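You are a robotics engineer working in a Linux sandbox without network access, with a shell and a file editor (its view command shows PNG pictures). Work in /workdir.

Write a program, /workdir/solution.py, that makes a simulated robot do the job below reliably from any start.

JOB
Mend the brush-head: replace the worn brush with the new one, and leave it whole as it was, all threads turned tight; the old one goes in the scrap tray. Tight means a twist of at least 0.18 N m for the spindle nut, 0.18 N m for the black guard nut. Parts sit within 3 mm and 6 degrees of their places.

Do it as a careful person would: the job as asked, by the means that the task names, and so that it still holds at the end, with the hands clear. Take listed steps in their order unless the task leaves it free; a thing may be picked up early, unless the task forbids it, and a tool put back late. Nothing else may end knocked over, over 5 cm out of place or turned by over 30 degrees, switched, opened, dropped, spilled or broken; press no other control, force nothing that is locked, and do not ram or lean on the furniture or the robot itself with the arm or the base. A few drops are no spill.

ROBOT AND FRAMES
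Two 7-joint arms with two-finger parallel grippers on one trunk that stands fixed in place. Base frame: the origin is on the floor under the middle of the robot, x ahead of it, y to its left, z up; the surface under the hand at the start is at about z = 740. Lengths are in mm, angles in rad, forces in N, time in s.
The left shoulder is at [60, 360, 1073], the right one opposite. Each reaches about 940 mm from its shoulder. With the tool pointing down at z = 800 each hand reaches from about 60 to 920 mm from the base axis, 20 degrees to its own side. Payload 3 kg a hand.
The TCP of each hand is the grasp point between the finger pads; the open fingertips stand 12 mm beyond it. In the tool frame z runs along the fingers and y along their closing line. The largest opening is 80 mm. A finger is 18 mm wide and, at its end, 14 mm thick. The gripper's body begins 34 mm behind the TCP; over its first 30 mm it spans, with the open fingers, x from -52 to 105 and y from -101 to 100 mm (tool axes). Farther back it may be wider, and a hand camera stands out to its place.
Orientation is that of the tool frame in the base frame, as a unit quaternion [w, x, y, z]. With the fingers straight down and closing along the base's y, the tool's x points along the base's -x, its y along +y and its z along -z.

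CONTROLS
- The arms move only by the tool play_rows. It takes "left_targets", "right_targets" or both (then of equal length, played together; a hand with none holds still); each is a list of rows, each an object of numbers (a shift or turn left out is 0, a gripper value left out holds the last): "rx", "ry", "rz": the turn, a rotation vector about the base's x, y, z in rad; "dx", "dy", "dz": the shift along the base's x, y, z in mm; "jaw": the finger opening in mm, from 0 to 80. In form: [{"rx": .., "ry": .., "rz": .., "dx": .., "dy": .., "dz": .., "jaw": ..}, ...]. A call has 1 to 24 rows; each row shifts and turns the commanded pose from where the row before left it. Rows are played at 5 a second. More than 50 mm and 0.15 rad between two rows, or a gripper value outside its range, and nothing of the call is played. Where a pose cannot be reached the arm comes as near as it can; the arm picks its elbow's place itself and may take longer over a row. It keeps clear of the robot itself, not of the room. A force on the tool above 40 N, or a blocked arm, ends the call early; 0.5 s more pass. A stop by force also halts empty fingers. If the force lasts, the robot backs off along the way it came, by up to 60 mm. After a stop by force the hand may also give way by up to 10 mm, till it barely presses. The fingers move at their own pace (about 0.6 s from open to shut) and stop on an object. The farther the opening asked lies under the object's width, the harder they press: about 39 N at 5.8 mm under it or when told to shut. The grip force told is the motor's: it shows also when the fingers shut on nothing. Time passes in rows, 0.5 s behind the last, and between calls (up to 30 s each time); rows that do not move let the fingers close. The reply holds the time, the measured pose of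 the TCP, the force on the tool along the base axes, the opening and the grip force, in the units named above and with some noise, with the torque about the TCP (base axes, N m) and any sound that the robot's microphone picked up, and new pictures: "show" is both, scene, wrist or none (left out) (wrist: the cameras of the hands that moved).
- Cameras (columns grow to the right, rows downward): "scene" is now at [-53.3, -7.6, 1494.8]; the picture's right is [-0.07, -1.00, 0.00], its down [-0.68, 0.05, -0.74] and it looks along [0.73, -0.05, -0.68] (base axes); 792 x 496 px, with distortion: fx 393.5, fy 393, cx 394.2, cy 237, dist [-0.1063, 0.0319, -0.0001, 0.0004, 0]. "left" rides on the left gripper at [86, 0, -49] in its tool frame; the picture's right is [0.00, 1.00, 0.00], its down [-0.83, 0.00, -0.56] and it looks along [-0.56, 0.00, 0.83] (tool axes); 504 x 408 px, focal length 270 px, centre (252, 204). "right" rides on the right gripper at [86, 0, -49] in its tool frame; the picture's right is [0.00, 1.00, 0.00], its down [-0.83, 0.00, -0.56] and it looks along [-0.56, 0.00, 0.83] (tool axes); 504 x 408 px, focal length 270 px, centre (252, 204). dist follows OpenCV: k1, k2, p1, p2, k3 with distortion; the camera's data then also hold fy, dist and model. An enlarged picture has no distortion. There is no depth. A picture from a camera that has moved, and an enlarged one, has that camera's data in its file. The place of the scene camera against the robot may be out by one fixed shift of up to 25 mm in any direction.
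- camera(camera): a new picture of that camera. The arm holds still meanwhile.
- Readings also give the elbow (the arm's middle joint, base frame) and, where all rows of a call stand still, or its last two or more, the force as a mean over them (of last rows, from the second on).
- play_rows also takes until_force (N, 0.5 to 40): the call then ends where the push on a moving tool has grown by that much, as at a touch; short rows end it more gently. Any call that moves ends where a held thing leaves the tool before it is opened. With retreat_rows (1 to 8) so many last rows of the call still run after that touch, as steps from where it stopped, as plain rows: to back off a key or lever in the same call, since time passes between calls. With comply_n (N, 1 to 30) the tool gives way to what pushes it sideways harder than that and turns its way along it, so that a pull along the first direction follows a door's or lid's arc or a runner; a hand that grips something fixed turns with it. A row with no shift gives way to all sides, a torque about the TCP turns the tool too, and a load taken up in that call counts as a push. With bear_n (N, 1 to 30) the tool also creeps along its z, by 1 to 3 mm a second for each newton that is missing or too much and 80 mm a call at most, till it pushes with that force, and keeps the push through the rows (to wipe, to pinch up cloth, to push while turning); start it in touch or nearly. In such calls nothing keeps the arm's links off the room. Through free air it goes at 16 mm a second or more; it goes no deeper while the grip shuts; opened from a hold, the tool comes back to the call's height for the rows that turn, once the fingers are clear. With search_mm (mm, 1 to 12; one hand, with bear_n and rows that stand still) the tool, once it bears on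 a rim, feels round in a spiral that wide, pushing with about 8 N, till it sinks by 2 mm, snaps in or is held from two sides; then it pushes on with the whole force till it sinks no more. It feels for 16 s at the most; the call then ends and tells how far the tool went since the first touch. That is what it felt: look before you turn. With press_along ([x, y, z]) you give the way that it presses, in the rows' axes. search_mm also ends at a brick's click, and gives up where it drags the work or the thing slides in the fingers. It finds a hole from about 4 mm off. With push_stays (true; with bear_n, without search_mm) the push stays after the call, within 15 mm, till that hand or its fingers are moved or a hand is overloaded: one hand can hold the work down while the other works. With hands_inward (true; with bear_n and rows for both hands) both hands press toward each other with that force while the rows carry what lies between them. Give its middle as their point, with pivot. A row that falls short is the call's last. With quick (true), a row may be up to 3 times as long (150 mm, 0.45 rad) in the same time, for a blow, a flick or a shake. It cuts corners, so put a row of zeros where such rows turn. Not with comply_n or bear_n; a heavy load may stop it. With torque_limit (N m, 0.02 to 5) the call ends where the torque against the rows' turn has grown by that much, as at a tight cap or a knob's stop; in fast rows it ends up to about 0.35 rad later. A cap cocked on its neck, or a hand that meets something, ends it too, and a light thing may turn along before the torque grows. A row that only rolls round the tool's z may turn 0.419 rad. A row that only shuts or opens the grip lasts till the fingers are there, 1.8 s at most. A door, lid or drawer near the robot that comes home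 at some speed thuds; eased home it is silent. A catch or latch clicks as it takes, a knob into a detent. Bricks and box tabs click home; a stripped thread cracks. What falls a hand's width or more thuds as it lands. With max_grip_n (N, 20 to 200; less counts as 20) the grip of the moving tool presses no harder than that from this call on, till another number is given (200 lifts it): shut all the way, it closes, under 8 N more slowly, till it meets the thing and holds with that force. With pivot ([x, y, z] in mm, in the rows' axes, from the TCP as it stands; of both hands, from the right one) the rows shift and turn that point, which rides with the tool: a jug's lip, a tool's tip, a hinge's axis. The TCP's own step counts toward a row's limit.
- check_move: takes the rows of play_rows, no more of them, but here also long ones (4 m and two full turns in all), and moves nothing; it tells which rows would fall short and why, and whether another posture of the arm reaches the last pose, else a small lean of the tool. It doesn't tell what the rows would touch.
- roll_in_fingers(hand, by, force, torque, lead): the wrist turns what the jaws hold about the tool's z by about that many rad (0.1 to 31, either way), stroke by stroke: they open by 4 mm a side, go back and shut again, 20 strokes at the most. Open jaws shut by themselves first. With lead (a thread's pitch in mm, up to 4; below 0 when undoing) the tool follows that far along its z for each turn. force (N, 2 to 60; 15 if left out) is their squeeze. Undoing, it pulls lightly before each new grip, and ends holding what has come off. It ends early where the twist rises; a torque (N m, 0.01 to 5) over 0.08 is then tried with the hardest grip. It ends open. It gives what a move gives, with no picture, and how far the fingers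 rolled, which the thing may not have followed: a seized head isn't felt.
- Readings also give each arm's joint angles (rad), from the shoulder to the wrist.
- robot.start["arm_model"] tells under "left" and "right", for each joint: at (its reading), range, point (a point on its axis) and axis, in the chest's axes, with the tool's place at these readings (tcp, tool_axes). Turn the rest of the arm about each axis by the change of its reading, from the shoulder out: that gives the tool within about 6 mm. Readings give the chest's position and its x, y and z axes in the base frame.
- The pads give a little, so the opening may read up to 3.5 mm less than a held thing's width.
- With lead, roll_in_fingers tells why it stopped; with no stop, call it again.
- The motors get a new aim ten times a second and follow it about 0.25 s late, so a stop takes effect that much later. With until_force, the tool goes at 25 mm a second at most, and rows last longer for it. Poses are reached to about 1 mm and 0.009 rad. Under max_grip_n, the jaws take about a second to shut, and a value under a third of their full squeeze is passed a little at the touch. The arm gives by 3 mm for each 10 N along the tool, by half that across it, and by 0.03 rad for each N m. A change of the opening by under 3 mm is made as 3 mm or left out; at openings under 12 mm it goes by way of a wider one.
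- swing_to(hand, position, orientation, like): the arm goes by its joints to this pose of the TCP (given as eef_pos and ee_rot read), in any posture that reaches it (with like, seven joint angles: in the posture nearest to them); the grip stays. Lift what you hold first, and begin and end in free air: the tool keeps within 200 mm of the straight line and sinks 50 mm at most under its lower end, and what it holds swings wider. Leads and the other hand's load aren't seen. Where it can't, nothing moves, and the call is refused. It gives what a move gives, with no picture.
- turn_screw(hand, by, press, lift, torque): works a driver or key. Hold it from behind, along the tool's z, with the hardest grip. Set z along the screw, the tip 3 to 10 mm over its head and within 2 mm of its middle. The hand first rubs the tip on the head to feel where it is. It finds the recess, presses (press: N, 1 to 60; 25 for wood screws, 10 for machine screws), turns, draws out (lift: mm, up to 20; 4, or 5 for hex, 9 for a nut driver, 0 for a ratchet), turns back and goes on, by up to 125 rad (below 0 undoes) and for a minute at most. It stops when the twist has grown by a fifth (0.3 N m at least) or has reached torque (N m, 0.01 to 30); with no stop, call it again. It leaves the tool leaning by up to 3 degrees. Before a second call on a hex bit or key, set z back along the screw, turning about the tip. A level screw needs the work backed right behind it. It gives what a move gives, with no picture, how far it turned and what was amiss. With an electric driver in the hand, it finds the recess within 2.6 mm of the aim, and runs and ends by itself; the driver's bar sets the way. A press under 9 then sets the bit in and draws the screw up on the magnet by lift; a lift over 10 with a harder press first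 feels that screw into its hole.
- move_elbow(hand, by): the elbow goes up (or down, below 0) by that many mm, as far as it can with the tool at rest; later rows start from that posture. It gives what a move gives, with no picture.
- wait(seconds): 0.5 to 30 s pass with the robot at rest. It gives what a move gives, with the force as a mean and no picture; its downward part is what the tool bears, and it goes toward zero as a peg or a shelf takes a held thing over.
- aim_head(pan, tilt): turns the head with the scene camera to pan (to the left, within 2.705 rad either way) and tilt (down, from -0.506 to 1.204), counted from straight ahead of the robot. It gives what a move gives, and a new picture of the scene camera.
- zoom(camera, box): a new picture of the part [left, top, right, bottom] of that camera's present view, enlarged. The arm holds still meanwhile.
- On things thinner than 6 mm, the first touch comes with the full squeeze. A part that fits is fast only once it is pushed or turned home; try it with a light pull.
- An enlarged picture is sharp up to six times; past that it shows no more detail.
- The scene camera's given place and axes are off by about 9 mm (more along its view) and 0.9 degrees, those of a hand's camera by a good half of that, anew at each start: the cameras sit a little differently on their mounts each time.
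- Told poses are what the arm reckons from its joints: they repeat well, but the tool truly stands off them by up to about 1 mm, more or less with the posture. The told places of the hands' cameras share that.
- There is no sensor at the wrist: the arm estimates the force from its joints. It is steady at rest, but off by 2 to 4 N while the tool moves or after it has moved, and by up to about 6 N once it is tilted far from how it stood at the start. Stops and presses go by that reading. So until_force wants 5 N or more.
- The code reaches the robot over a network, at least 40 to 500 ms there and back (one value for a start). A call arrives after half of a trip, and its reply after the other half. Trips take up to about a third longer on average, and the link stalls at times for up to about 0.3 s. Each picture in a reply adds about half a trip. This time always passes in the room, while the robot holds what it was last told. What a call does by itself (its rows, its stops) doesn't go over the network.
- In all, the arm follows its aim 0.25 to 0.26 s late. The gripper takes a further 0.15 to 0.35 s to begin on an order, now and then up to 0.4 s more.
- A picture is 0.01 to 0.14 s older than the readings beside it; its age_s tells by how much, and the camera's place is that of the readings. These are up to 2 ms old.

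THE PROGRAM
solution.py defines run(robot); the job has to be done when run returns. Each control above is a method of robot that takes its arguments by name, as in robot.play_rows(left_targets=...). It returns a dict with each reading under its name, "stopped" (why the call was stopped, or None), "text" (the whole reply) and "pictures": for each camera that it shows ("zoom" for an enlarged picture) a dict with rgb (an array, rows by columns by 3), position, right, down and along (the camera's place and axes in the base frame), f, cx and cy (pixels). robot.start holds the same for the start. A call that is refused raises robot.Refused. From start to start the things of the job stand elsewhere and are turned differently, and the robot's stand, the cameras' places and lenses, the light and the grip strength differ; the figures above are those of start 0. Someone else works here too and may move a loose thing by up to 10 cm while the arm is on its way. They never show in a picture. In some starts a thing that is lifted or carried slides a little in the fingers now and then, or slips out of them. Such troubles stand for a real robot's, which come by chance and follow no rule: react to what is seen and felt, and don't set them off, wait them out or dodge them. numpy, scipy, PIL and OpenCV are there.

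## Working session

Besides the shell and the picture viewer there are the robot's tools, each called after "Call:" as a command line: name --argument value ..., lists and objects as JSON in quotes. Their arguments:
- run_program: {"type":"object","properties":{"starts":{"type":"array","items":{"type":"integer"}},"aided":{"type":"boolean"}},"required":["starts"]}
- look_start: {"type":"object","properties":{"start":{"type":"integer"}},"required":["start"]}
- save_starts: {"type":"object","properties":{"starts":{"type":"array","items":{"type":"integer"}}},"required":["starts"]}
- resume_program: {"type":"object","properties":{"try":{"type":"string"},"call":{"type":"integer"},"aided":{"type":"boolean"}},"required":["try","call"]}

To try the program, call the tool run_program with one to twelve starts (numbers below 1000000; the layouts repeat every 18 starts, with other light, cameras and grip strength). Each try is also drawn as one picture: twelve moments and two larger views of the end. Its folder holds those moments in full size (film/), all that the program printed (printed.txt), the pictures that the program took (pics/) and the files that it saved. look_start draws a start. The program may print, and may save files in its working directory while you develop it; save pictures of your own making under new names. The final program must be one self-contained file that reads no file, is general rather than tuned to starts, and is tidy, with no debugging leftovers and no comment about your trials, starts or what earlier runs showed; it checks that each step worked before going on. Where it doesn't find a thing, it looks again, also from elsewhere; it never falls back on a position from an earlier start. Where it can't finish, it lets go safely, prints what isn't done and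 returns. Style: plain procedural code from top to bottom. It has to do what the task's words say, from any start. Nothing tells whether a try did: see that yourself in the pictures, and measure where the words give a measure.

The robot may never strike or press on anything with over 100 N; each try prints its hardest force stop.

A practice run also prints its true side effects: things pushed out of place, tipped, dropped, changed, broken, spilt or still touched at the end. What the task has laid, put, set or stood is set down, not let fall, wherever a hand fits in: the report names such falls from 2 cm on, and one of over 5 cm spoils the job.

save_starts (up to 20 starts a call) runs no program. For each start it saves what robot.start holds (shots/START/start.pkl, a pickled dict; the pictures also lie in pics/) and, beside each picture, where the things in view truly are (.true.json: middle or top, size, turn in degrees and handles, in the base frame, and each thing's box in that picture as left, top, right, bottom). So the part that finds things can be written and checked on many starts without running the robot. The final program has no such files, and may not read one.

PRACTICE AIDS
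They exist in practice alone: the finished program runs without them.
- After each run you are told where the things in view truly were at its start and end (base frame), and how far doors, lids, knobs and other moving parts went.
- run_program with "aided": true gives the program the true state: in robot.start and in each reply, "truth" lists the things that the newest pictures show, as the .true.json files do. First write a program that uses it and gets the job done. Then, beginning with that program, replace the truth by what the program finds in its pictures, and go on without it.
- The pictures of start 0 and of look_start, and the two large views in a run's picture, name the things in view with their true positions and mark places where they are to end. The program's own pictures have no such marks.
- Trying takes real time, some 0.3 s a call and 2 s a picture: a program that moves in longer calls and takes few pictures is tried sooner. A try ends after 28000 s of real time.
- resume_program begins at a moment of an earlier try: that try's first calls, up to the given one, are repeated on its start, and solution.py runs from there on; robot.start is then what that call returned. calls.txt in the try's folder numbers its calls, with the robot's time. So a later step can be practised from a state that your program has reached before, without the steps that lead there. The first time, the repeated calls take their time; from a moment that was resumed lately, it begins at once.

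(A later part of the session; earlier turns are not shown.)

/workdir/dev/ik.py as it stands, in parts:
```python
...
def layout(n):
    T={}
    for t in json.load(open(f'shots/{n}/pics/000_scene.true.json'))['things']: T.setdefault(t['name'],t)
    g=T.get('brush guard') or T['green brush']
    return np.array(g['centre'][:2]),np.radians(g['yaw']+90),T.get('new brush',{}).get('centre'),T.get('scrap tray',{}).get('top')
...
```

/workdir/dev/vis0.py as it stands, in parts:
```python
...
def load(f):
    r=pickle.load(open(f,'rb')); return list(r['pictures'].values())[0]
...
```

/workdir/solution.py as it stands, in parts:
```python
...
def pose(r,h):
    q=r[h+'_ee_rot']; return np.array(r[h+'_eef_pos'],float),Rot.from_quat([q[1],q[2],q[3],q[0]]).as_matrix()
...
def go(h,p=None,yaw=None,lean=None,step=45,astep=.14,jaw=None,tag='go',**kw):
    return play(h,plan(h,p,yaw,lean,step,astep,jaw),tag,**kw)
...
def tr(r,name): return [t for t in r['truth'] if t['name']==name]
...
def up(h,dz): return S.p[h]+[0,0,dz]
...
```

View /tmp/m1.png

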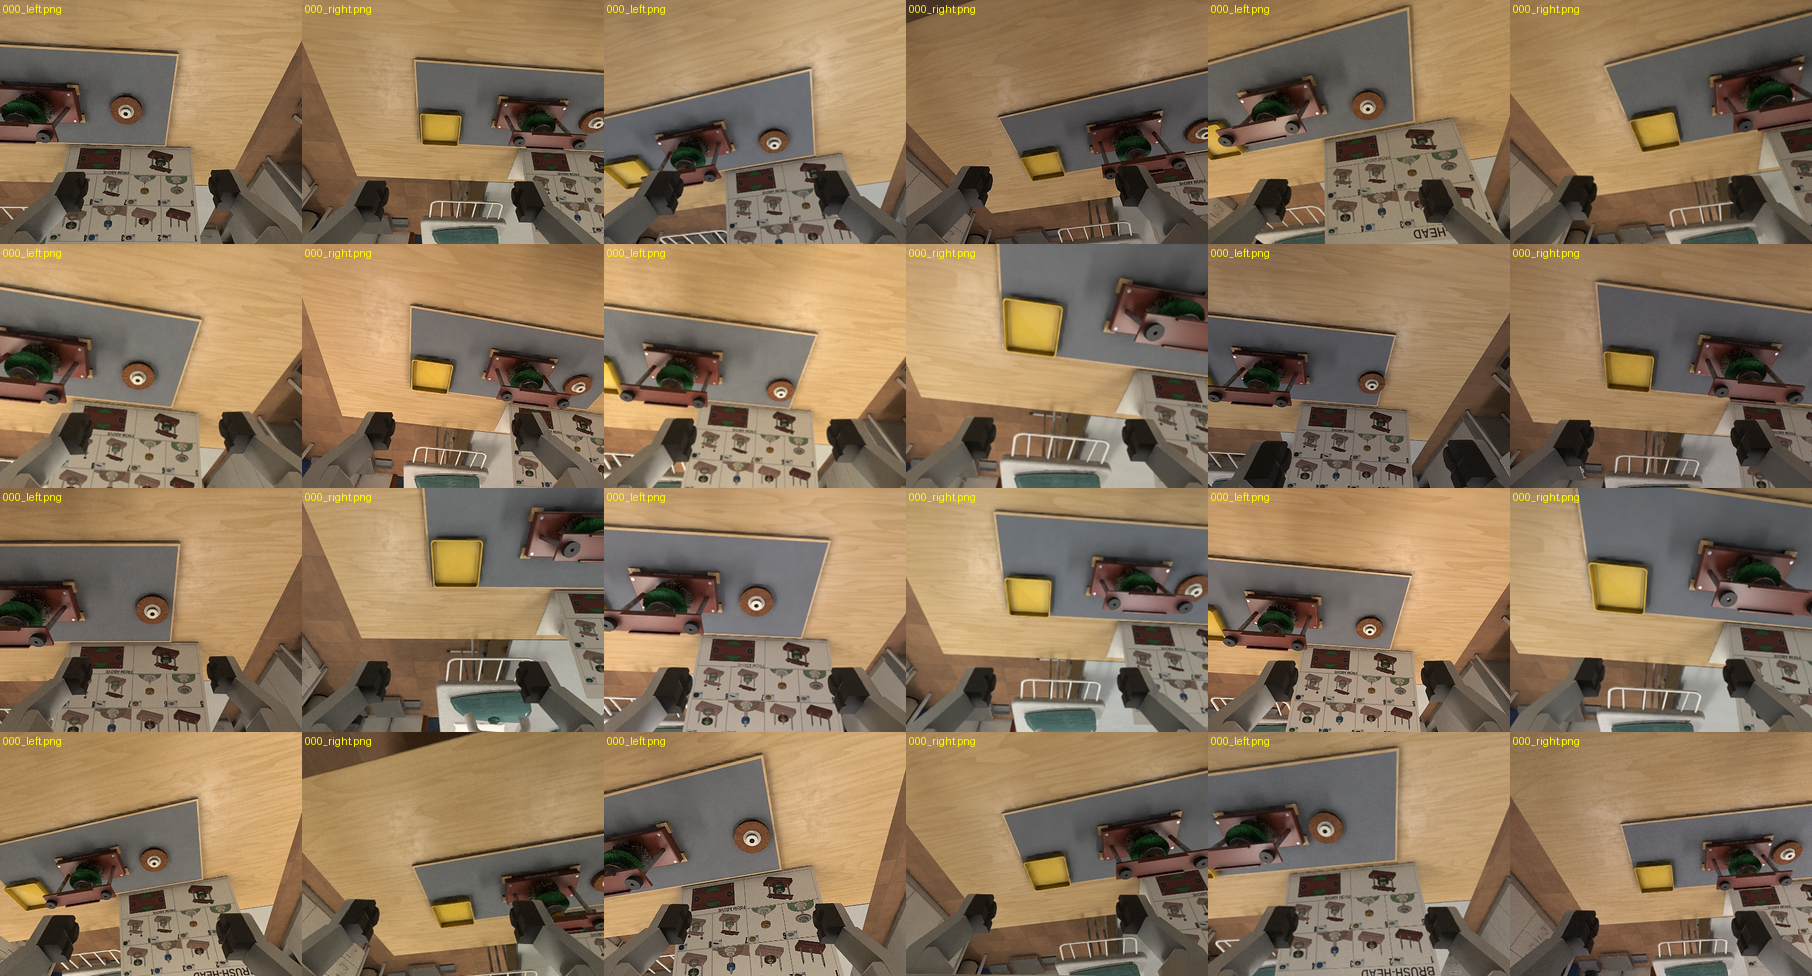

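```bash
cd /workdir; cat > /tmp/q.py <<'E'
import numpy as np
from PIL import Image
def s(f,x,y,n,r=3):
    a=np.array(Image.open(f).convert('RGB'),float)[y-r:y+r+1,x-r:x+r+1].reshape(-1,3); m=np.median(a,0)+5
    print(f'{n:14s} {m-5} r/g {np.log(m[0]/m[1]):+.2f} b/g {np.log(m[2]/m[1]):+.2f}')
for x,y,n in [(215,250,'brown'),(760,230,'brown'),(1260,650,'brown'),(222,718,'blue'),(715,735,'blue'),(100,660,'brass'),(580,655,'brass'),(400,580,'green'),(740,1050,'green'),(180,890,'worn'),(260,900,'worn'),(230,890,'worn plate'),(150,840,'tray'),(150,960,'tray'),(170,460,'flange'),(240,1100,'hub'),(1170,660,'base'),(1415,800,'brass far'),(100,100,'table dark')]: s('/tmp/m2.png',x,y,n)
for x,y,n in [(220,665,'brass'),(715,750,'brass'),(1220,752,'brass'),(470,275,'brass'),(1215,1155,'black'),(1880,965,'black'),(405,722,'black'),(230,920,'guard'),(240,1030,'guard gl'),(720,960,'guard'),(1750,660,'worn'),(1720,740,'worn'),(1700,610,'tray'),(690,275,'flange'),(1220,170,'green'),(1260,125,'brown'),(1800,1100,'table'),(200,110,'tray'),(1140,110,'base gl')]: s('/tmp/m3.png',x,y,n)
E
python /tmp/q.py; cat runs/011_start2/printed.txt | tail -20 | cut -c1-600; python - <<'E'
import pickle
r=pickle.load(open('/workdir/shots/6/start.pkl','rb')); print(r['text'])
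import glob
for n in range(18):
    r=pickle.load(open(f'/workdir/shots/{n}/start.pkl','rb')); print(n,r['left_eef_pos'],r['right_eef_pos'],r['left_ee_rot'],r['right_ee_rot'],r['left_width'],r['head pan, tilt'])
E
```

```text
brown          [93. 61. 39.] r/g +0.40 b/g -0.41
brown          [96. 64. 43.] r/g +0.38 b/g -0.36
brown          [119.  76.  51.] r/g +0.43 b/g -0.37
blue           [ 55.  88. 137.] r/g -0.44 b/g +0.42
blue           [36. 57. 90.] r/g -0.41 b/g +0.43
brass          [230. 188.  93.] r/g +0.20 b/g -0.68
brass          [237. 195. 100.] r/g +0.19 b/g -0.64
green          [ 54. 116.  65.] r/g -0.72 b/g -0.55
green          [ 52. 112.  64.] r/g -0.72 b/g -0.53
worn           [141. 128. 111.] r/g +0.09 b/g -0.14
worn           [139. 126. 106.] r/g +0.09 b/g -0.17
worn plate     [42. 35. 24.] r/g +0.16 b/g -0.32
tray           [132. 104.  41.] r/g +0.23 b/g -0.86
tray           [65. 51. 20.] r/g +0.22 b/g -0.81
flange         [118. 114. 110.] r/g +0.03 b/g -0.03
hub            [204. 191. 177.] r/g +0.06 b/g -0.07
base           [145. 101.  93.] r/g +0.35 b/g -0.08
brass far      [78. 57. 22.] r/g +0.29 b/g -0.83
table dark     [142. 122.  88.] r/g +0.15 b/g -0.31
brass          [188. 146.  68.] r/g +0.25 b/g -0.73
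brass          [129.  98.  46.] r/g +0.26 b/g -0.70
brass          [68. 48. 18.] r/g +0.32 b/g -0.83
brass          [95. 70. 27.] r/g +0.29 b/g -0.85
black          [26. 23. 22.] r/g +0.10 b/g -0.04
black          [42. 40. 39.] r/g +0.04 b/g -0.02
black          [37. 33. 33.] r/g +0.10 b/g +0.00
guard          [84. 43. 35.] r/g +0.62 b/g -0.18
guard gl       [128.  82.  74.] r/g +0.42 b/g -0.10
guard          [83. 42. 34.] r/g +0.63 b/g -0.19
worn           [148. 132. 112.] r/g +0.11 b/g -0.16
worn           [125. 114.  97.] r/g +0.09 b/g -0.15
tray           [185. 150.  61.] r/g +0.20 b/g -0.85
flange         [29. 27. 25.] r/g +0.06 b/g -0.06
green          [24. 54. 29.] r/g -0.71 b/g -0.55
brown          [18. 10.  4.] r/g +0.43 b/g -0.51
table          [131. 101.  67.] r/g +0.25 b/g -0.39
tray           [134. 109.  63.] r/g +0.20 b/g -0.52
base gl        [129. 106. 102.] r/g +0.19 b/g -0.04
jaw: t=690.5 p=[626.4  10.2 878.4] e=[ 0.4 -0.1 -0.6] yaw=149 eR=[ -3.   3. -13.] F=[-0.7 -5.4 1.4] Tz=0.07 w=30.2 g=21 j7=-1.4  
[(144, 0.28, 42.0), (138, 0.22, 42.0), (132, 0.09, 42.0), (126, 0.0, 42.0), (121, 0.04, 42.0), (115, -0.2, 42.0)] [-89.0]
jaw: t=701.1 p=[625.7  10.7 878.8] e=[-0.3  0.4 -0.2] yaw=114 eR=[  4.   2. -20.] F=[0.1 -0.3 0.6] Tz=-0.25 w=30.0 g=41 j7=-0.8  
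[(110, 0.18, 42.0), (105, 0.71, 41.0), (99, 0.61, 41.0), (93, 0.57, 40.0), (87, 0.55, 40.0), (81, 0.15, 40.0), (75, 0.18, 40.0), (69, 0.01, 40.0), (63, -0.05, 40.0), (59, 0.65, 40.0), (53, 0.75, 40.0), (47, 0.38, 39.0), (41, 0.38, 39.0), (35, 0.18, 39.0)] [-89.0]
jaw: t=722.4 p=[ 429.9 -212.5  752.4] e=[-0.1  0.5 -0.1] yaw=90 eR=[  3.   0. -15.] F=[0.0 -0.1 1.3] Tz=-0.04 w=47.8 g=41 j7=-0.2  
guard: t=729.4 p=[626.1  10.3 896.9] e=[0.1 0.  6.9] yaw=90 eR=[  0.   0. -12.] F=[0.9 -0.8 2.4] Tz=0.08 w=47.8 g=40 j7=-0.4 stopped in row 7 (right hand): the force on the tool changed by as much as  
   TRUE brush guard [([626.0, 10.0, 891.0], -89.0, 0)]
jaw: t=737.3 p=[426.9 -52.6 754.2] e=[-0.1  0.4  0.7] yaw=90 eR=[ 1.  1. -1.] F=[1.1 -1.4 2.0] Tz=0.0 w=26.7 g=41 j7=0.0  
touch: t=745.5 p=[627.1 -67.8 910.9] e=[-0.3 -0.1  7.9] yaw=-160 eR=[-4. -1.  1.] F=[0.3 -0.5 1.9] Tz=0.06 w=26.5 g=41 j7=-2.3 stopped in row 6 (right hand): the force on the tool changed by as much as  
   TRUE black guard nut [([425.0, 17.0, 747.0], 66.0, 0), ([628.0, -67.0, 903.0], 99.0, 0)]
turn: t=749.1 p=[628.1 -68.2 910. ] e=[ 1.  -0.4  0.8] yaw=-40 eR=[-3. -3. -7.] F=[1.1 -0.2 7.0] Tz=-0.07 w=26.5 g=41 j7=1.7  
turn: t=758.6 p=[628.1 -68.3 907.7] e=[ 1.  -0.5 -0.8] yaw=-40 eR=[-2. -1. -7.] F=[3.5 -1.2 1.8] Tz=-0.07 w=25.4 g=41 j7=1.7  
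None: t=820.3 p=[627.2 -67.7 903. ] e=[0.1 0.1 0.1] yaw=178 eR=[    1.    -0. -2477.] F=[-0.1 -3.2 1.5] Tz=-0.1 w=26.7 g=41 j7=-2.0 stopped in row 3 (right hand): the torque grew by the amount asked; the com 
9
   TRUE black guard nut [([425.0, 17.0, 747.0], 66.0, 0), ([628.0, -68.0, 897.0], 78.0, 0)]
[(-164, 0.11, 78.0), (-168, 0.05, 78.0), (-171, 0.45, 76.0), (-175, 0.52, 73.0), (-179, 0.49, 69.0), (177, 0.62, 66.0), (173, 0.54, 62.0), (169, 0.53, 59.0), (165, 0.69, 57.0), (161, 0.6, 57.0), (157, 0.55, 56.0), (153, 0.44, 55.0), (149, 0.5, 55.0), (144, 0.28, 55.0), (140, 0.25, 54.0), (136, 0.21, 54.0), (132, 0.19, 54.0), (128, 0.11, 54.0), (124, 0.01, 54.0), (121, 0.67, 54.0), (117, 0.84, 52.0), (113, 0.66, 52.0), (109, 0.6, 51.0), (105, 0.55, 51.0)] [-89.0]
time_s: 0.0
left_eef_pos: [477.9, 257.0, 1144.0]
left_ee_rot: [0.0, 0.0, 1.0, 0.0]
left_ft_force: [0.0, 0.0, 0.0]
left_wrist_torque: [0.0, 0.0, 0.0]
left_width: 79.9
left_finger_force: 0.1
left_joint angles: [0.087, -0.407, 0.134, 2.3, 0.056, 1.244, 0.194]
left_elbow: [9.8, 352.9, 1396.1]
right_eef_pos: [533.6, -212.8, 1092.2]
right_ee_rot: [-0.001, -0.003, 1.0, 0.0]
right_ft_force: [-0.1, -0.1, 0.0]
right_wrist_torque: [0.02, -0.01, 0.0]
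right_width: 79.9
right_finger_force: 0.1
right_joint angles: [0.202, -0.169, 0.094, 2.206, 0.017, 1.107, 0.283]
right_elbow: [86.0, -347.0, 1398.1]
chest position: [0.1, -0.1, 1073.0]
chest axes: [[1.0, 0.0, 0.0], [0.0, 1.0, 0.0], [0.0, 0.0, 1.0]]
head pan, tilt: [-0.017, 0.714]
0 [540.5, 255.0, 1106.4] [479.7, -285.0, 1155.9] [0.0, 0.001, 1.0, 0.0] [0.0, 0.0, 1.0, 0.0] 80.0 [-0.07, 0.745]
1 [509.3, 185.8, 1090.2] [533.6, -196.5, 1100.8] [0.0, 0.0, 1.0, 0.0] [0.0, 0.0, 1.0, 0.0] 80.1 [-0.049, 0.726]
2 [622.9, 222.0, 1153.7] [531.0, -195.6, 1123.5] [0.0, 0.0, 1.0, 0.0] [0.0, 0.001, 1.0, 0.0] 79.9 [-0.005, 0.771]
3 [596.1, 282.4, 1118.7] [638.9, -166.4, 1110.1] [0.0, 0.0, 1.0, 0.0] [0.0, 0.0, 1.0, 0.0] 80.0 [0.136, 0.703]
4 [570.6, 151.2, 1063.3] [469.3, -323.0, 1140.9] [-0.001, 0.0, 1.0, 0.0] [0.0, 0.0, 1.0, 0.0] 79.9 [0.061, 0.562]
5 [478.0, 195.3, 1109.4] [645.0, -239.3, 1086.6] [0.0, 0.0, 1.0, 0.0] [0.0, 0.0, 1.0, 0.0] 79.9 [-0.075, 0.738]
6 [477.9, 257.0, 1144.0] [533.6, -212.8, 1092.2] [0.0, 0.0, 1.0, 0.0] [-0.001, -0.003, 1.0, 0.0] 79.9 [-0.017, 0.714]
7 [498.0, 364.8, 1064.5] [636.5, -217.6, 1151.0] [0.0, 0.0, 1.0, 0.0] [0.0, 0.001, 1.0, 0.0] 80.0 [0.197, 0.792]
8 [518.4, 136.9, 1090.8] [535.0, -265.6, 1143.0] [0.0, 0.001, 1.0, 0.0] [0.0, 0.0, 1.0, 0.0] 80.0 [-0.15, 0.77]
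9 [473.4, 209.4, 1120.1] [619.5, -200.7, 1068.9] [0.0, 0.0, 1.0, 0.0] [0.0, 0.0, 1.0, 0.0] 80.1 [-0.063, 0.74]
10 [484.2, 229.0, 1065.6] [566.0, -131.0, 1083.4] [0.0, -0.001, 1.0, 0.0] [0.001, 0.0, 1.0, 0.0] 80.0 [0.023, 0.731]
11 [526.7, 234.8, 1142.0] [505.1, -223.3, 1067.4] [-0.001, 0.0, 1.0, 0.0] [0.0, 0.0, 1.0, 0.0] 80.0 [0.103, 0.695]
12 [562.9, 392.4, 1068.5] [564.9, -138.8, 1115.7] [0.0, 0.0, 1.0, 0.0] [0.0, 0.0, 1.0, 0.0] 80.0 [0.175, 0.724]
13 [614.8, 332.5, 1107.0] [497.8, -170.6, 1162.9] [-0.001, 0.0, 1.0, 0.0] [0.0, 0.0, 1.0, 0.0] 79.9 [-0.014, 0.735]
14 [638.7, 274.1, 1132.1] [575.0, -357.2, 1136.3] [0.0, 0.001, 1.0, 0.0] [0.0, 0.0, 1.0, 0.0] 79.9 [-0.18, 0.759]
15 [574.3, 325.8, 1168.1] [507.3, -183.7, 1125.8] [-0.001, -0.001, 1.0, -0.001] [0.0, 0.001, 1.0, 0.0] 80.0 [0.002, 0.703]
16 [555.1, 186.0, 1061.3] [508.4, -240.2, 1089.5] [0.0, 0.0, 1.0, 0.0] [0.0, 0.0, 1.0, 0.0] 80.0 [-0.014, 0.71]
17 [651.4, 192.0, 1160.9] [589.0, -367.2, 1125.9] [0.0, 0.001, 1.0, 0.0] [-0.001, 0.001, 1.0, 0.0] 80.0 [-0.087, 0.752]
```

```bash
mkdir -p /workdir/dev; cd /workdir; cat > dev/main.py <<'E'
"""Replaces the worn brush of the brush-head and puts the head together again.

Places are given in the head's own frame: u runs along the two posts to the robot's right, v points
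away from the robot and h is the height over the table, all in mm. A part's place is the middle of its top.
"""
from types import SimpleNamespace

import cv2
import numpy as np
from scipy.optimize import least_squares
from scipy.spatial.transform import Rotation

UP = np.array([0.0, 0.0, 1.0])
SIDE = {"right": 1, "left": -1}
TABLE_Z = 740.0
MAT_H, BASE_H, TRAY_FLOOR_H, TRAY_RIM_H = 12.0, 43.0, 16.0, 37.0
TRAVEL_H = 210.0                # with the TCP this high, whatever it holds clears the head
POST_U = 78.0
SCREWS = [(u, v, BASE_H) for u in (-90.0, 90.0) for v in (-40.7, 40.7)]
SCREW_RINGS = [(3.8, 0)]
SLANT = np.radians(45)          # lean that keeps the palm off the spindle when gripping a low part
OUTREACH = np.radians(-12)      # lean that gains some reach
FULL_STRETCH = 708.0            # farthest comfortable distance from shoulder to wrist
TIGHT_NM = 0.35

# Ranges of log(red / green) and log(blue / green).
COLOURS = {
    "grey": (-0.2, 0.22, -0.22, 0.2), "brass": (0.0, 0.45, -1.5, -0.45), "green": (-2.0, -0.3, -2.0, -0.2),
    "blue": (-2.0, -0.2, 0.2, 2.0), "brown": (0.28, 0.7, -0.8, -0.22), "beige": (-0.05, 0.22, -0.32, -0.02),
    "red": (0.2, 1.0, -0.36, 0.05), "yellow": (0.05, 0.4, -2.0, -0.6),
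}

# seat: place on the head; spare: where it waits meanwhile; grip: TCP over its top; gap: jaw opening to
# get round it; rings: its circular edges as (radius, depth under the top); paint: (colour, radius, depth);
# thread: its pitch, and how far over its seat a nut is free.
NUT = dict(tall=14, radius=14, width=28, grip=0.0, gap=34, lean=0.0, thread=(1.0, 6.0),
           rings=[(3.4, 0), (13.5, 0), (14, 14)], paint=("grey", 8.5, 0))
BRUSH = dict(tall=28, radius=44, width=30, grip=4.5, gap=44, lean=SLANT, thread=None,
             rings=[(6.6, 0), (14.5, 0), (21, 12), (43, 12)])
PARTS = {name: SimpleNamespace(**values) for name, values in {
    "left nut": dict(NUT, seat=(-POST_U, 0, 164), spare=(-130, -205)),
    "right nut": dict(NUT, seat=(POST_U, 0, 164), spare=(135, -215)),
    "guard": dict(seat=(0, 0, 150), spare=(0, -280), tall=6, radius=24, width=48, grip=7.0, gap=62, lean=0.0,
                  thread=None, rings=[(4.0, 0)], paint=("red", 10, 0)),
    "spindle nut": dict(seat=(0, 0, 139), spare=(-50, -205), tall=14, radius=16, width=32, grip=-0.5, gap=40,
                        lean=0.0, thread=(1.25, 7.0), rings=[(4.4, 0), (15.5, 0), (16, 14)], paint=("brass", 10, 0)),
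    "flange": dict(seat=(0, 0, 125), spare=(45, -210), tall=11, radius=26, width=28, grip=5.0, gap=40, lean=0.0,
                   thread=None, rings=[(6.6, 0), (13.5, 0), (25.8, 8)], paint=("grey", 20, 8)),
    "green brush": dict(BRUSH, seat=(0, 0, 114), spare=(0, -104), paint=("green", 33, 12)),
    "spacer": dict(seat=(0, 0, 86), spare=(100, -118), tall=12, radius=14, width=28, grip=4.5, gap=44, lean=SLANT,
                   thread=None, rings=[(6.6, 0), (13.7, 0)], paint=("blue", 10, 0)),
    "worn brush": dict(BRUSH, seat=(0, 0, 74), spare=(200, -95), rings=BRUSH["rings"][:3], paint=("beige", 28, 12)),
    "new brush": dict(BRUSH, seat=(0, 0, 74), spare=(-110, -104), paint=("brown", 33, 12)),
}.items()}

# aim: commanded pose of each hand; mount: correction of its camera; head: (x, y, table z, turn) as that
# hand sees it; seated: parts in their places on the head; loose: last seen places of the others.
S = SimpleNamespace()
np.set_printoptions(suppress=True, precision=2, linewidth=200)  #D
def dbg(*a): print(f"[{S.reply['time_s']:.0f}|{S.calls[0]}]", *a)  #D
def true(name): return [(t['centre'], t['yaw'], t['tilt']) for t in S.truth if name.split()[-1 if 'nut' in name else 0] in t['name'] and 'centre' in t]  #D


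class Setback(Exception):
    """A step went wrong; another attempt may put it right."""


# ---------------------------------------------------------------- geometry

def wrap(angle, period=2 * np.pi):
    return (angle + period / 2) % period - period / 2


def turn_z(angle):
    return Rotation.from_euler("z", angle).as_matrix()


def tool_axes(yaw, lean):
    """Fingers down, leaned about their closing line, then turned about the vertical."""
    return Rotation.from_euler("ZY", [yaw, lean]).as_matrix() @ np.diag([-1.0, 1.0, -1.0])


def to_base(head, place):
    return head[:3] + np.asarray(place, float) @ turn_z(head[3] - np.pi / 2).T


def to_head(head, point):
    return (np.asarray(point, float) - head[:3]) @ turn_z(head[3] - np.pi / 2)


def seat(hand, name):
    return to_base(S.head[hand], PARTS[name].seat)


def shoulder(hand):
    return np.array([60.0, -360.0 * SIDE[hand], 1073.0])


def bearing(hand, point):
    x, y, _ = point - shoulder(hand)
    return np.arctan2(y, x)


def span(hand, point):
    return np.linalg.norm((point - shoulder(hand))[:2])


def nearer_hand(point):
    return min(SIDE, key=lambda hand: span(hand, point))


def within(hand, point, limit):
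    """The point, drawn level toward the shoulder until it is no farther off than the limit."""
    return point - (point - shoulder(hand)) * [1, 1, 0] * max(0.0, 1 - limit / span(hand, point))


def in_reach(hand, point, yaw, lean):
    along = tool_axes(yaw, lean)[:, 2]
    arm = point - 207 * along - shoulder(hand)
    return np.hypot(arm @ along, np.linalg.norm(np.cross(arm, along)) - 88) <= FULL_STRETCH


def floor_height(hand, point):
    u, v, _ = to_head(S.head[hand], point)
    return MAT_H if abs(u) < 360 and abs(v - 5) < 150 else 0.0


# ---------------------------------------------------------------- moving

def reading(hand, key):
    return np.array(S.reply[f"{hand}_{key}"], float)


def tcp(hand):
    return reading(hand, "eef_pos")


def measured_axes(hand):
    return Rotation.from_quat(np.roll(reading(hand, "ee_rot"), -1)).as_matrix()


def adopt_pose(hand):
    """Takes the measured pose as the commanded one, with the yaw inside the wrist's range."""
    axes = measured_axes(hand)
    middle = bearing(hand, tcp(hand)) + SIDE[hand] * np.pi / 4
    S.aim[hand] = SimpleNamespace(point=tcp(hand), axes=axes, lean=np.arctan2(axes[2, 0], -axes[2, 2]),
                                  yaw=middle + wrap(np.arctan2(-axes[0, 1], axes[1, 1]) - middle))


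def rows_to(hand, point=None, yaw=None, lean=None, step=45.0, roll=0.35):
    """Rows from the commanded pose to a new one, which becomes the commanded pose."""
    aim = S.aim[hand]
    point = aim.point if point is None else np.array(point, float)
    yaw = aim.yaw if yaw is None else yaw
    lean = aim.lean if lean is None else lean
    upright = max(abs(lean), abs(aim.lean)) < 0.02
    turn = np.hypot(yaw - aim.yaw, lean - aim.lean) / (roll if upright else min(roll, 0.135))
    count = int(np.ceil(max(1, turn, np.linalg.norm(point - aim.point) / step)))
    rows = []
    for share in np.arange(1, count + 1) / count:
        axes = tool_axes(aim.yaw + (yaw - aim.yaw) * share, aim.lean + (lean - aim.lean) * share)
        values = np.r_[(point - aim.point) / count, Rotation.from_matrix(axes @ aim.axes.T).as_rotvec()]
        rows.append(dict(zip(("dx", "dy", "dz", "rx", "ry", "rz"), values.round(6).tolist())))
        aim.axes = axes
    aim.point, aim.yaw, aim.lean = point, yaw, lean
    return rows


def play(hand, rows, **options):
    """Plays the rows and tells whether the hand got to their end."""
    for start in range(0, len(rows), 24):
        S.reply = S.robot.play_rows(**{hand + "_targets": rows[start:start + 24]}, **options)
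        if S.reply["stopped"]:
            break
    aim = S.aim[hand]
    twist = Rotation.from_matrix(measured_axes(hand) @ aim.axes.T).magnitude()
    arrived = not S.reply["stopped"] and twist < 0.07 and np.linalg.norm(tcp(hand) - aim.point) < 8
    S.log.append(f"[{S.reply['time_s']:.1f}|{S.calls[0]}] {hand[0]} n={len(rows)} {options or ''} at {to_head(S.head[hand], tcp(hand)) if hand in S.head else tcp(hand)} e={tcp(hand) - aim.point} yaw={np.degrees(aim.yaw):.0f} lean={np.degrees(aim.lean):.0f} eR={np.round(1000 * Rotation.from_matrix(measured_axes(hand) @ aim.axes.T).as_rotvec())} F={reading(hand, 'ft_force')} Tz={reading(hand, 'wrist_torque')[2]} w={reading(hand, 'width')} g={reading(hand, 'finger_force')} q={reading(hand, 'joint angles')} {(S.reply['stopped'] or '')[:110]} {[l for l in S.reply['text'].splitlines() if not l.startswith(('left', 'right', 'chest', 'head pan', 'time_s', 'stop', 'truth'))] or ''}")  #D
    if not arrived:
        adopt_pose(hand)
    if S.held and reading(hand, "width") < PARTS[S.held].width - 10:
        name, S.held = S.held, None
        S.loose[name] = tcp(hand) - UP * PARTS[name].grip
        raise Setback(f"the {name} slipped out of the fingers")
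    return arrived


def move(hand, rows):
    """Plays rows through free air."""
    if not play(hand, rows):
        raise Setback(f"the {hand} hand was held up: {S.reply['stopped'] or 'out of reach'}")
    S.aim[hand].point = tcp(hand)


def feel_to(hand, point, force=6):
    """Moves slowly and stops at a touch. Tells whether it touched."""
    return not play(hand, rows_to(hand, point, step=5), until_force=force)


def grip(hand, name):
    play(hand, [{"jaw": 0}], max_grip_n=40)
    width = reading(hand, "width")
    if not -5 < width - PARTS[name].width < 2:
        let_go(hand, min(80, max(width + 8, PARTS[name].gap)))
        raise Setback(f"the fingers shut to {width} mm, which is not the {name}")


def let_go(hand, gap):
    S.held = None
    play(hand, [{"jaw": float(gap)}])


def rows_up(hand):
    """Rows straight up to the travelling height."""
    level = (S.head[hand][2] if hand in S.head else TABLE_Z) + TRAVEL_H
    rise = level - S.aim[hand].point[2]
    return rows_to(hand, S.aim[hand].point + UP * rise, step=25 if S.held else 40) + [{"dz": 0}] if rise > 2 else []


def rest(hand):
    """Takes a hand out of the way of the work and of the other arm."""
    home = np.array([450.0, -470.0 * SIDE[hand], 1100.0])
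    if np.linalg.norm(tcp(hand) - home) > 20:
        rows = rows_up(hand)
        if abs(S.aim[hand].lean) > 0.02:
            rows += rows_to(hand, within(hand, S.aim[hand].point, 700) + UP * 50, lean=0.0)
        move(hand, rows + rows_to(hand, home, 0.0, 0.0))


def travel(hand, point, yaw, lean=0.0, gap=None):
    """Goes up, over and down to a pose; a change of lean is made well inside the arm's reach."""
    rest("left" if hand == "right" else "right")
    rows = rows_up(hand)
    aim = S.aim[hand]
    over = np.r_[point[:2], max(point[2], S.head[hand][2] + TRAVEL_H)]
    if abs(lean - aim.lean) > 0.02:
        if abs(aim.lean) > 0.02:
            rows += rows_to(hand, within(hand, aim.point, 740), lean=0.0)
        rows += rows_to(hand, within(hand, over, 740), yaw, 0.0)
    rows += rows_to(hand, over, yaw, lean)
    if gap is not None:
        rows[-1]["jaw"] = float(gap)
    move(hand, rows)
    if over[2] - point[2] > 2:
        move(hand, rows_to(hand, point, step=35))


# ---------------------------------------------------------------- seeing

def corrected(picture, mount):
    """The picture's camera, shifted and turned by the correction of its mount."""
    left, _, right = np.linalg.svd(np.column_stack([picture[key] for key in ("right", "down", "along")]))
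    axes = left @ right
    return SimpleNamespace(rgb=picture["rgb"], f=picture["f"], middle=np.array([picture["cx"], picture["cy"]]),
                           centre=picture["position"] + axes @ mount[:3],
                           axes=axes @ Rotation.from_rotvec(mount[3:]).as_matrix())


def photograph(camera):
    return S.robot.camera(camera=camera)["pictures"][camera]


def look(hand):
    return corrected(photograph(hand), S.mount[hand])


def project(view, points):
    local = (points - view.centre) @ view.axes
    return view.middle + view.f * local[..., :2] / np.maximum(local[..., 2:], 1.0)


def flatten(view, centre, cells, cell):
    """The picture laid on a level square round the centre; what the camera does not see is black."""
    steps = np.arange(-cells, cells + 1) * cell
    x, y = np.meshgrid(steps, steps)
    pixels = project(view, centre + np.dstack([x, y, 0 * x])).astype(np.float32)
    return cv2.remap(view.rgb, pixels[..., 0], pixels[..., 1], cv2.INTER_CUBIC).astype(np.float32)


def coloured(image, colour):
    red, green, blue = np.moveaxis(np.log(image + 5.0), -1, 0)
    low_r, high_r, low_b, high_b = COLOURS[colour]
    return ((low_r < red - green) & (red - green < high_r) & (low_b < blue - green) & (blue - green < high_b)
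            & (image.max(-1) > 0))


def annulus(radius, width):
    """A ring-shaped filter and the direction of each of its cells."""
    size = int(np.ceil(radius + 3 * width))
    x, y = np.meshgrid(*[np.arange(-size, size + 1)] * 2)
    weights = np.exp(-0.5 * ((np.hypot(x, y) - radius) / width) ** 2)
    return weights / weights.sum(), np.arctan2(y, x), size


def match_map(view, near, reach, cell, rings, paint=None):
    """For each cell round a point, how well the picture shows these circular edges and this colour there."""
    cells = int(round(reach / cell))
    score = 0.0
    for radius, depth in rings:
        weights, angle, rim = annulus(radius / cell, 0.8)
        image = cv2.GaussianBlur(np.log(flatten(view, near - UP * depth, cells + rim, cell) + 15), (0, 0), 1.0)
        gx, gy = cv2.Sobel(image, -1, 1, 0) / 8, cv2.Sobel(image, -1, 0, 1) / 8
        edge = np.sqrt((gx * gx + gy * gy).mean(2))
        scale = 1 / (edge * (edge + 0.04) + 1e-9)
        ring = (cv2.filter2D((gx * gx - gy * gy).mean(2) * scale, -1, weights * np.cos(2 * angle))
                + cv2.filter2D((2 * gx * gy).mean(2) * scale, -1, weights * np.sin(2 * angle)))
        score = score + ring[rim:-rim, rim:-rim] / len(rings)
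    if paint:
        colour, radius, depth = paint
        weights, _, rim = annulus(radius / cell, 1.5 / cell)
        mask = coloured(flatten(view, near - UP * depth, cells + rim, cell), colour).astype(np.float32)
        score = score * np.minimum(1, 0.2 + 1.3 * cv2.filter2D(mask, -1, weights)[rim:-rim, rim:-rim])
    return score


def peaks(score, near, cell, count):
    """The best local maxima of a match map, as (score, point)."""
    inner = (score == cv2.dilate(score, np.ones((7, 7), np.uint8)))[1:-1, 1:-1]
    found = []
    for row, column in sorted(np.argwhere(inner) + 1, key=lambda at: -score[at[0], at[1]])[:count]:
        lines = score[row, column - 1:column + 2], score[row - 1:row + 2, column]
        fine = [0.5 * (a - c) / min(a - 2 * b + c, -1e-9) for a, b, c in lines]
        found.append((score[row, column], near + np.r_[(np.array([column, row]) + fine - len(score) // 2) * cell, 0]))
    return found or [(0.0, near)]


def best_match(view, near, reach, cell, rings, paint=None):
    return peaks(match_map(view, near, reach, cell, rings, paint), near, cell, 1)[0]


def sharpen(view, point, rings):
    """The middle of the bore, to a fraction of a millimetre."""
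    return best_match(view, point, 2.5, 0.25, rings[:1])[1]


def best_pair(view, near, reach, part):
    """Two matches as far apart as the posts: their score, their middle and the direction between them."""
    found = peaks(match_map(view, near, reach + POST_U, 0.7, part.rings, part.paint), near, 0.7, 12)
    pairs = [(min(a, b), p, q) for i, (a, p) in enumerate(found) for b, q in found[:i]
             if abs(np.linalg.norm(p - q) - 2 * POST_U) < 9]
    if not pairs:
        return 0.0, near, 0.0
    score, p, q = max(pairs, key=lambda pair: pair[0])
    p, q = sharpen(view, p, part.rings), sharpen(view, q, part.rings)
    return score, (p + q) / 2, np.arctan2(*(q - p)[1::-1])


# ---------------------------------------------------------------- finding the head

def blob_in_scene(picture, colour, height):
    """Rough place of the largest patch of a colour that a scene picture shows within the arms' reach."""
    _, _, stats, centres = cv2.connectedComponentsWithStats(
        cv2.morphologyEx(coloured(picture["rgb"].astype(np.float32), colour).astype(np.uint8),
                         cv2.MORPH_CLOSE, np.ones((5, 5), np.uint8)))
    view = corrected(picture, np.zeros(6))
    lens = np.array([[picture["f"], 0, picture["cx"]], [0, picture["fy"], picture["cy"]], [0, 0, 1]])
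    for label in np.argsort(-stats[1:, cv2.CC_STAT_AREA]) + 1:
        ray = view.axes @ np.r_[cv2.undistortPoints(centres[label][None, None], lens, picture["dist"]).ravel(), 1]
        point = view.centre + ray * (TABLE_Z + height - view.centre[2]) / ray[2]
        if stats[label, cv2.CC_STAT_AREA] >= 40 and point[0] > 250 and span(nearer_hand(point), point) < 920:
            return point
    return None


def find_head():
    """Finds the green brush in the scene picture, then the pair of black nuts with a hand's camera."""
    nut = PARTS["left nut"]
    for pan, tilt in ((None, None), (0.0, 0.75), (0.4, 0.8), (-0.4, 0.8)):
        picture = photograph("scene") if pan is None else S.robot.aim_head(pan=pan, tilt=tilt)["pictures"]["scene"]
        rough = blob_in_scene(picture, "green", 100)
        dbg("rough", rough, true("green"))  #D
        if rough is None:
            continue
        hand = nearer_hand(rough)
        S.head[hand] = np.r_[rough[:2], TABLE_Z, 0.0]
        for u, v in ((0, -60), (40, -100), (-40, -30)):
            travel(hand, within(hand, to_base(S.head[hand], (u, v, 295)), 760), 0.0, gap=80)
            score, middle, direction = best_pair(look(hand), to_base(S.head[hand], (0, 0, nut.seat[2])), 90, nut)
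            dbg("pair", score, middle, np.degrees(wrap(direction + np.pi / 2, np.pi)))  #D
            if score > 0.3:
                head = np.r_[middle[:2], TABLE_Z, wrap(direction + np.pi / 2, np.pi)]
                S.head = {name: head.copy() for name in SIDE}
                return hand
    raise Setback("the brush-head was not found")


def sight_marks(view, head, reach):
    """The base's screws and the seated black nuts that a picture shows, as (place, pixel)."""
    marks = [(place, SCREW_RINGS, 0.5) for place in SCREWS]
    marks += [(PARTS[name].seat, PARTS[name].rings, 0.3) for name in ("left nut", "right nut") if name in S.seated]
    sightings = []
    for place, rings, least in marks:
        score, point = best_match(view, to_base(head, place), reach, 0.5, rings)
        pixel = project(view, sharpen(view, point, rings))
        if score > least and np.all(np.abs(pixel - view.middle) < view.middle - 8):
            sightings.append((place, pixel))
    return sightings


def fit_sightings(hand, pictures, sightings, head_slack, mount_slack):
    """Fits the head's pose and the camera's mount to the sightings. Returns each sighting's miss in pixels."""
    start = np.r_[S.head[hand], S.mount[hand]]
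    slack = np.r_[head_slack, mount_slack]

    def misses(change):
        values = start + change * slack
        views = [corrected(picture, values[4:]) for picture in pictures]
        return np.array([project(view, to_base(values[:4], place)) - pixel
                         for view, seen in zip(views, sightings) for place, pixel in seen]).reshape(-1, 2)

    change = np.zeros(10)
    for loss, scale in (("soft_l1", 1.0), ("cauchy", 0.7)):
        change = least_squares(lambda x: np.r_[misses(x).ravel(), 0.3 * x], change, loss=loss, f_scale=scale).x
    values = start + change * slack
    S.head[hand], S.mount[hand] = values[:4], values[4:]
    return np.linalg.norm(misses(change), axis=1)


def calibrate(hand):
    """Looks at the head from several sides, to learn where it stands and how this hand's camera sits."""
    side = SIDE[hand]
    poses = [(20, -50, 270, 0, 0), (40, 0, 215, 0, 0), (78, 0, 212, 90, 0), (40, 0, 215, 180, 0),
             (60, -10, 215, 170, 45), (0, -10, 245, 175, 45)]
    spares = [(0, -30, 230, 30, 0), (60, -30, 225, 135, 0), (20, -70, 215, 160, 45)]
    head_slack, mount_slack = [10, 10, 5, 0.05], [5, 5, 5, 0.01, 0.01, 0.01]
    pictures, sightings = [], []
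    for u, v, h, yaw, lean in poses + spares:
        head = S.head[hand]
        point = within(hand, to_base(head, (side * u, v, h)), 830 if lean else 785)
        travel(hand, point, head[3] + side * np.radians(yaw), np.radians(lean), gap=80)
        pictures.append(photograph(hand))
        sightings.append(sight_marks(corrected(pictures[-1], S.mount[hand]), head, 14))
        misses = fit_sightings(hand, pictures, sightings, head_slack, mount_slack)
        dbg("cal", [len(s) for s in sightings], S.head[hand], S.mount[hand] * [1, 1, 1, 1000, 1000, 1000], misses.round(1))  #D
        if len(pictures) >= len(poses):
            sightings = [sight_marks(corrected(picture, S.mount[hand]), S.head[hand], 3) for picture in pictures]
            misses = fit_sightings(hand, pictures, sightings, head_slack, mount_slack)
            dbg("CAL", hand, [len(s) for s in sightings], S.head[hand], np.degrees(S.head[hand][3]).round(2), S.mount[hand] * [1, 1, 1, 1000, 1000, 1000], misses.round(1), true("guard"))  #D
            if np.sum(misses < 1.2) >= 15:
                return
    raise Setback(f"the {hand} camera does not see the head clearly")


def refresh_head(hand, picture):
    """Follows small shifts of the head. Tells whether the picture showed enough of it."""
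    before = S.head[hand].copy()
    for reach, least in ((3, 2), (15, 3)):
        seen = sight_marks(corrected(picture, S.mount[hand]), before, reach)
        misses = fit_sightings(hand, [picture], [seen], [reach, reach, 0, reach / 600], np.zeros(6))
        dbg("refresh", hand, (S.head[hand] - before) * [1, 1, 1, 78], [p for p, _ in seen], misses.round(1))  #D
        if np.sum(misses < 1.5) >= least:
            return True
        S.head[hand] = before.copy()
    return False


def check_head(hand, point, yaw, lean, gap=None):
    """Goes to a pose over the head and takes its bearings anew, from farther back if need be."""
    travel(hand, point, yaw, lean, gap)
    picture = photograph(hand)
    if not refresh_head(hand, picture):
        for u, v in ((0, -40), (SIDE[hand] * 50, -110)):
            travel(hand, to_base(S.head[hand], (u, v, 250)), yaw, lean)
            if refresh_head(hand, photograph(hand)):
                break
        else:
            raise Setback("the head's screws are not to be seen")
    return picture


# ---------------------------------------------------------------- finding loose things

def spot(view, hand, name, near, reach):
    """Looks for a part round a point, at that point's height. Gives its score and place."""
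    part = PARTS[name]
    if name == "guard":
        score, point, direction = best_pair(view, near, reach, part)
        return score * 0.8, point, direction
    cell = 0.5 if reach < 70 else 1.0
    others = [place for other, place in S.loose.items() if other != name]
    others += [seat(hand, other) for other in S.seated if other != name and PARTS[other].seat[0]]
    for score, point in peaks(match_map(view, near, reach, cell, part.rings, part.paint), near, cell, 4):
        pixel = project(view, point)
        taken = any(np.linalg.norm(project(view, place) - pixel) < 8 for place in others)
        if not taken and to_head(S.head[hand], point)[1] < 175:
            return score, sharpen(view, point, part.rings), 0.0
    return 0.0, near, 0.0


def survey_poses(first):
    """Poses from which the hands' cameras see the whole bench, the ones nearest to a point first."""
    poses = []
    for hand, side in SIDE.items():
        head = S.head[hand]
        for u, v, yaw in ((30, -200, 0), (240, -90, 0), (260, -240, 0), (130, 30, 180), (100, -150, 180),
                          (330, 0, 180), (480, -180, 0)):
            point = within(hand, to_base(head, (side * u, v, 270)), 770)
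            yaw = head[3] + side * np.radians(yaw)
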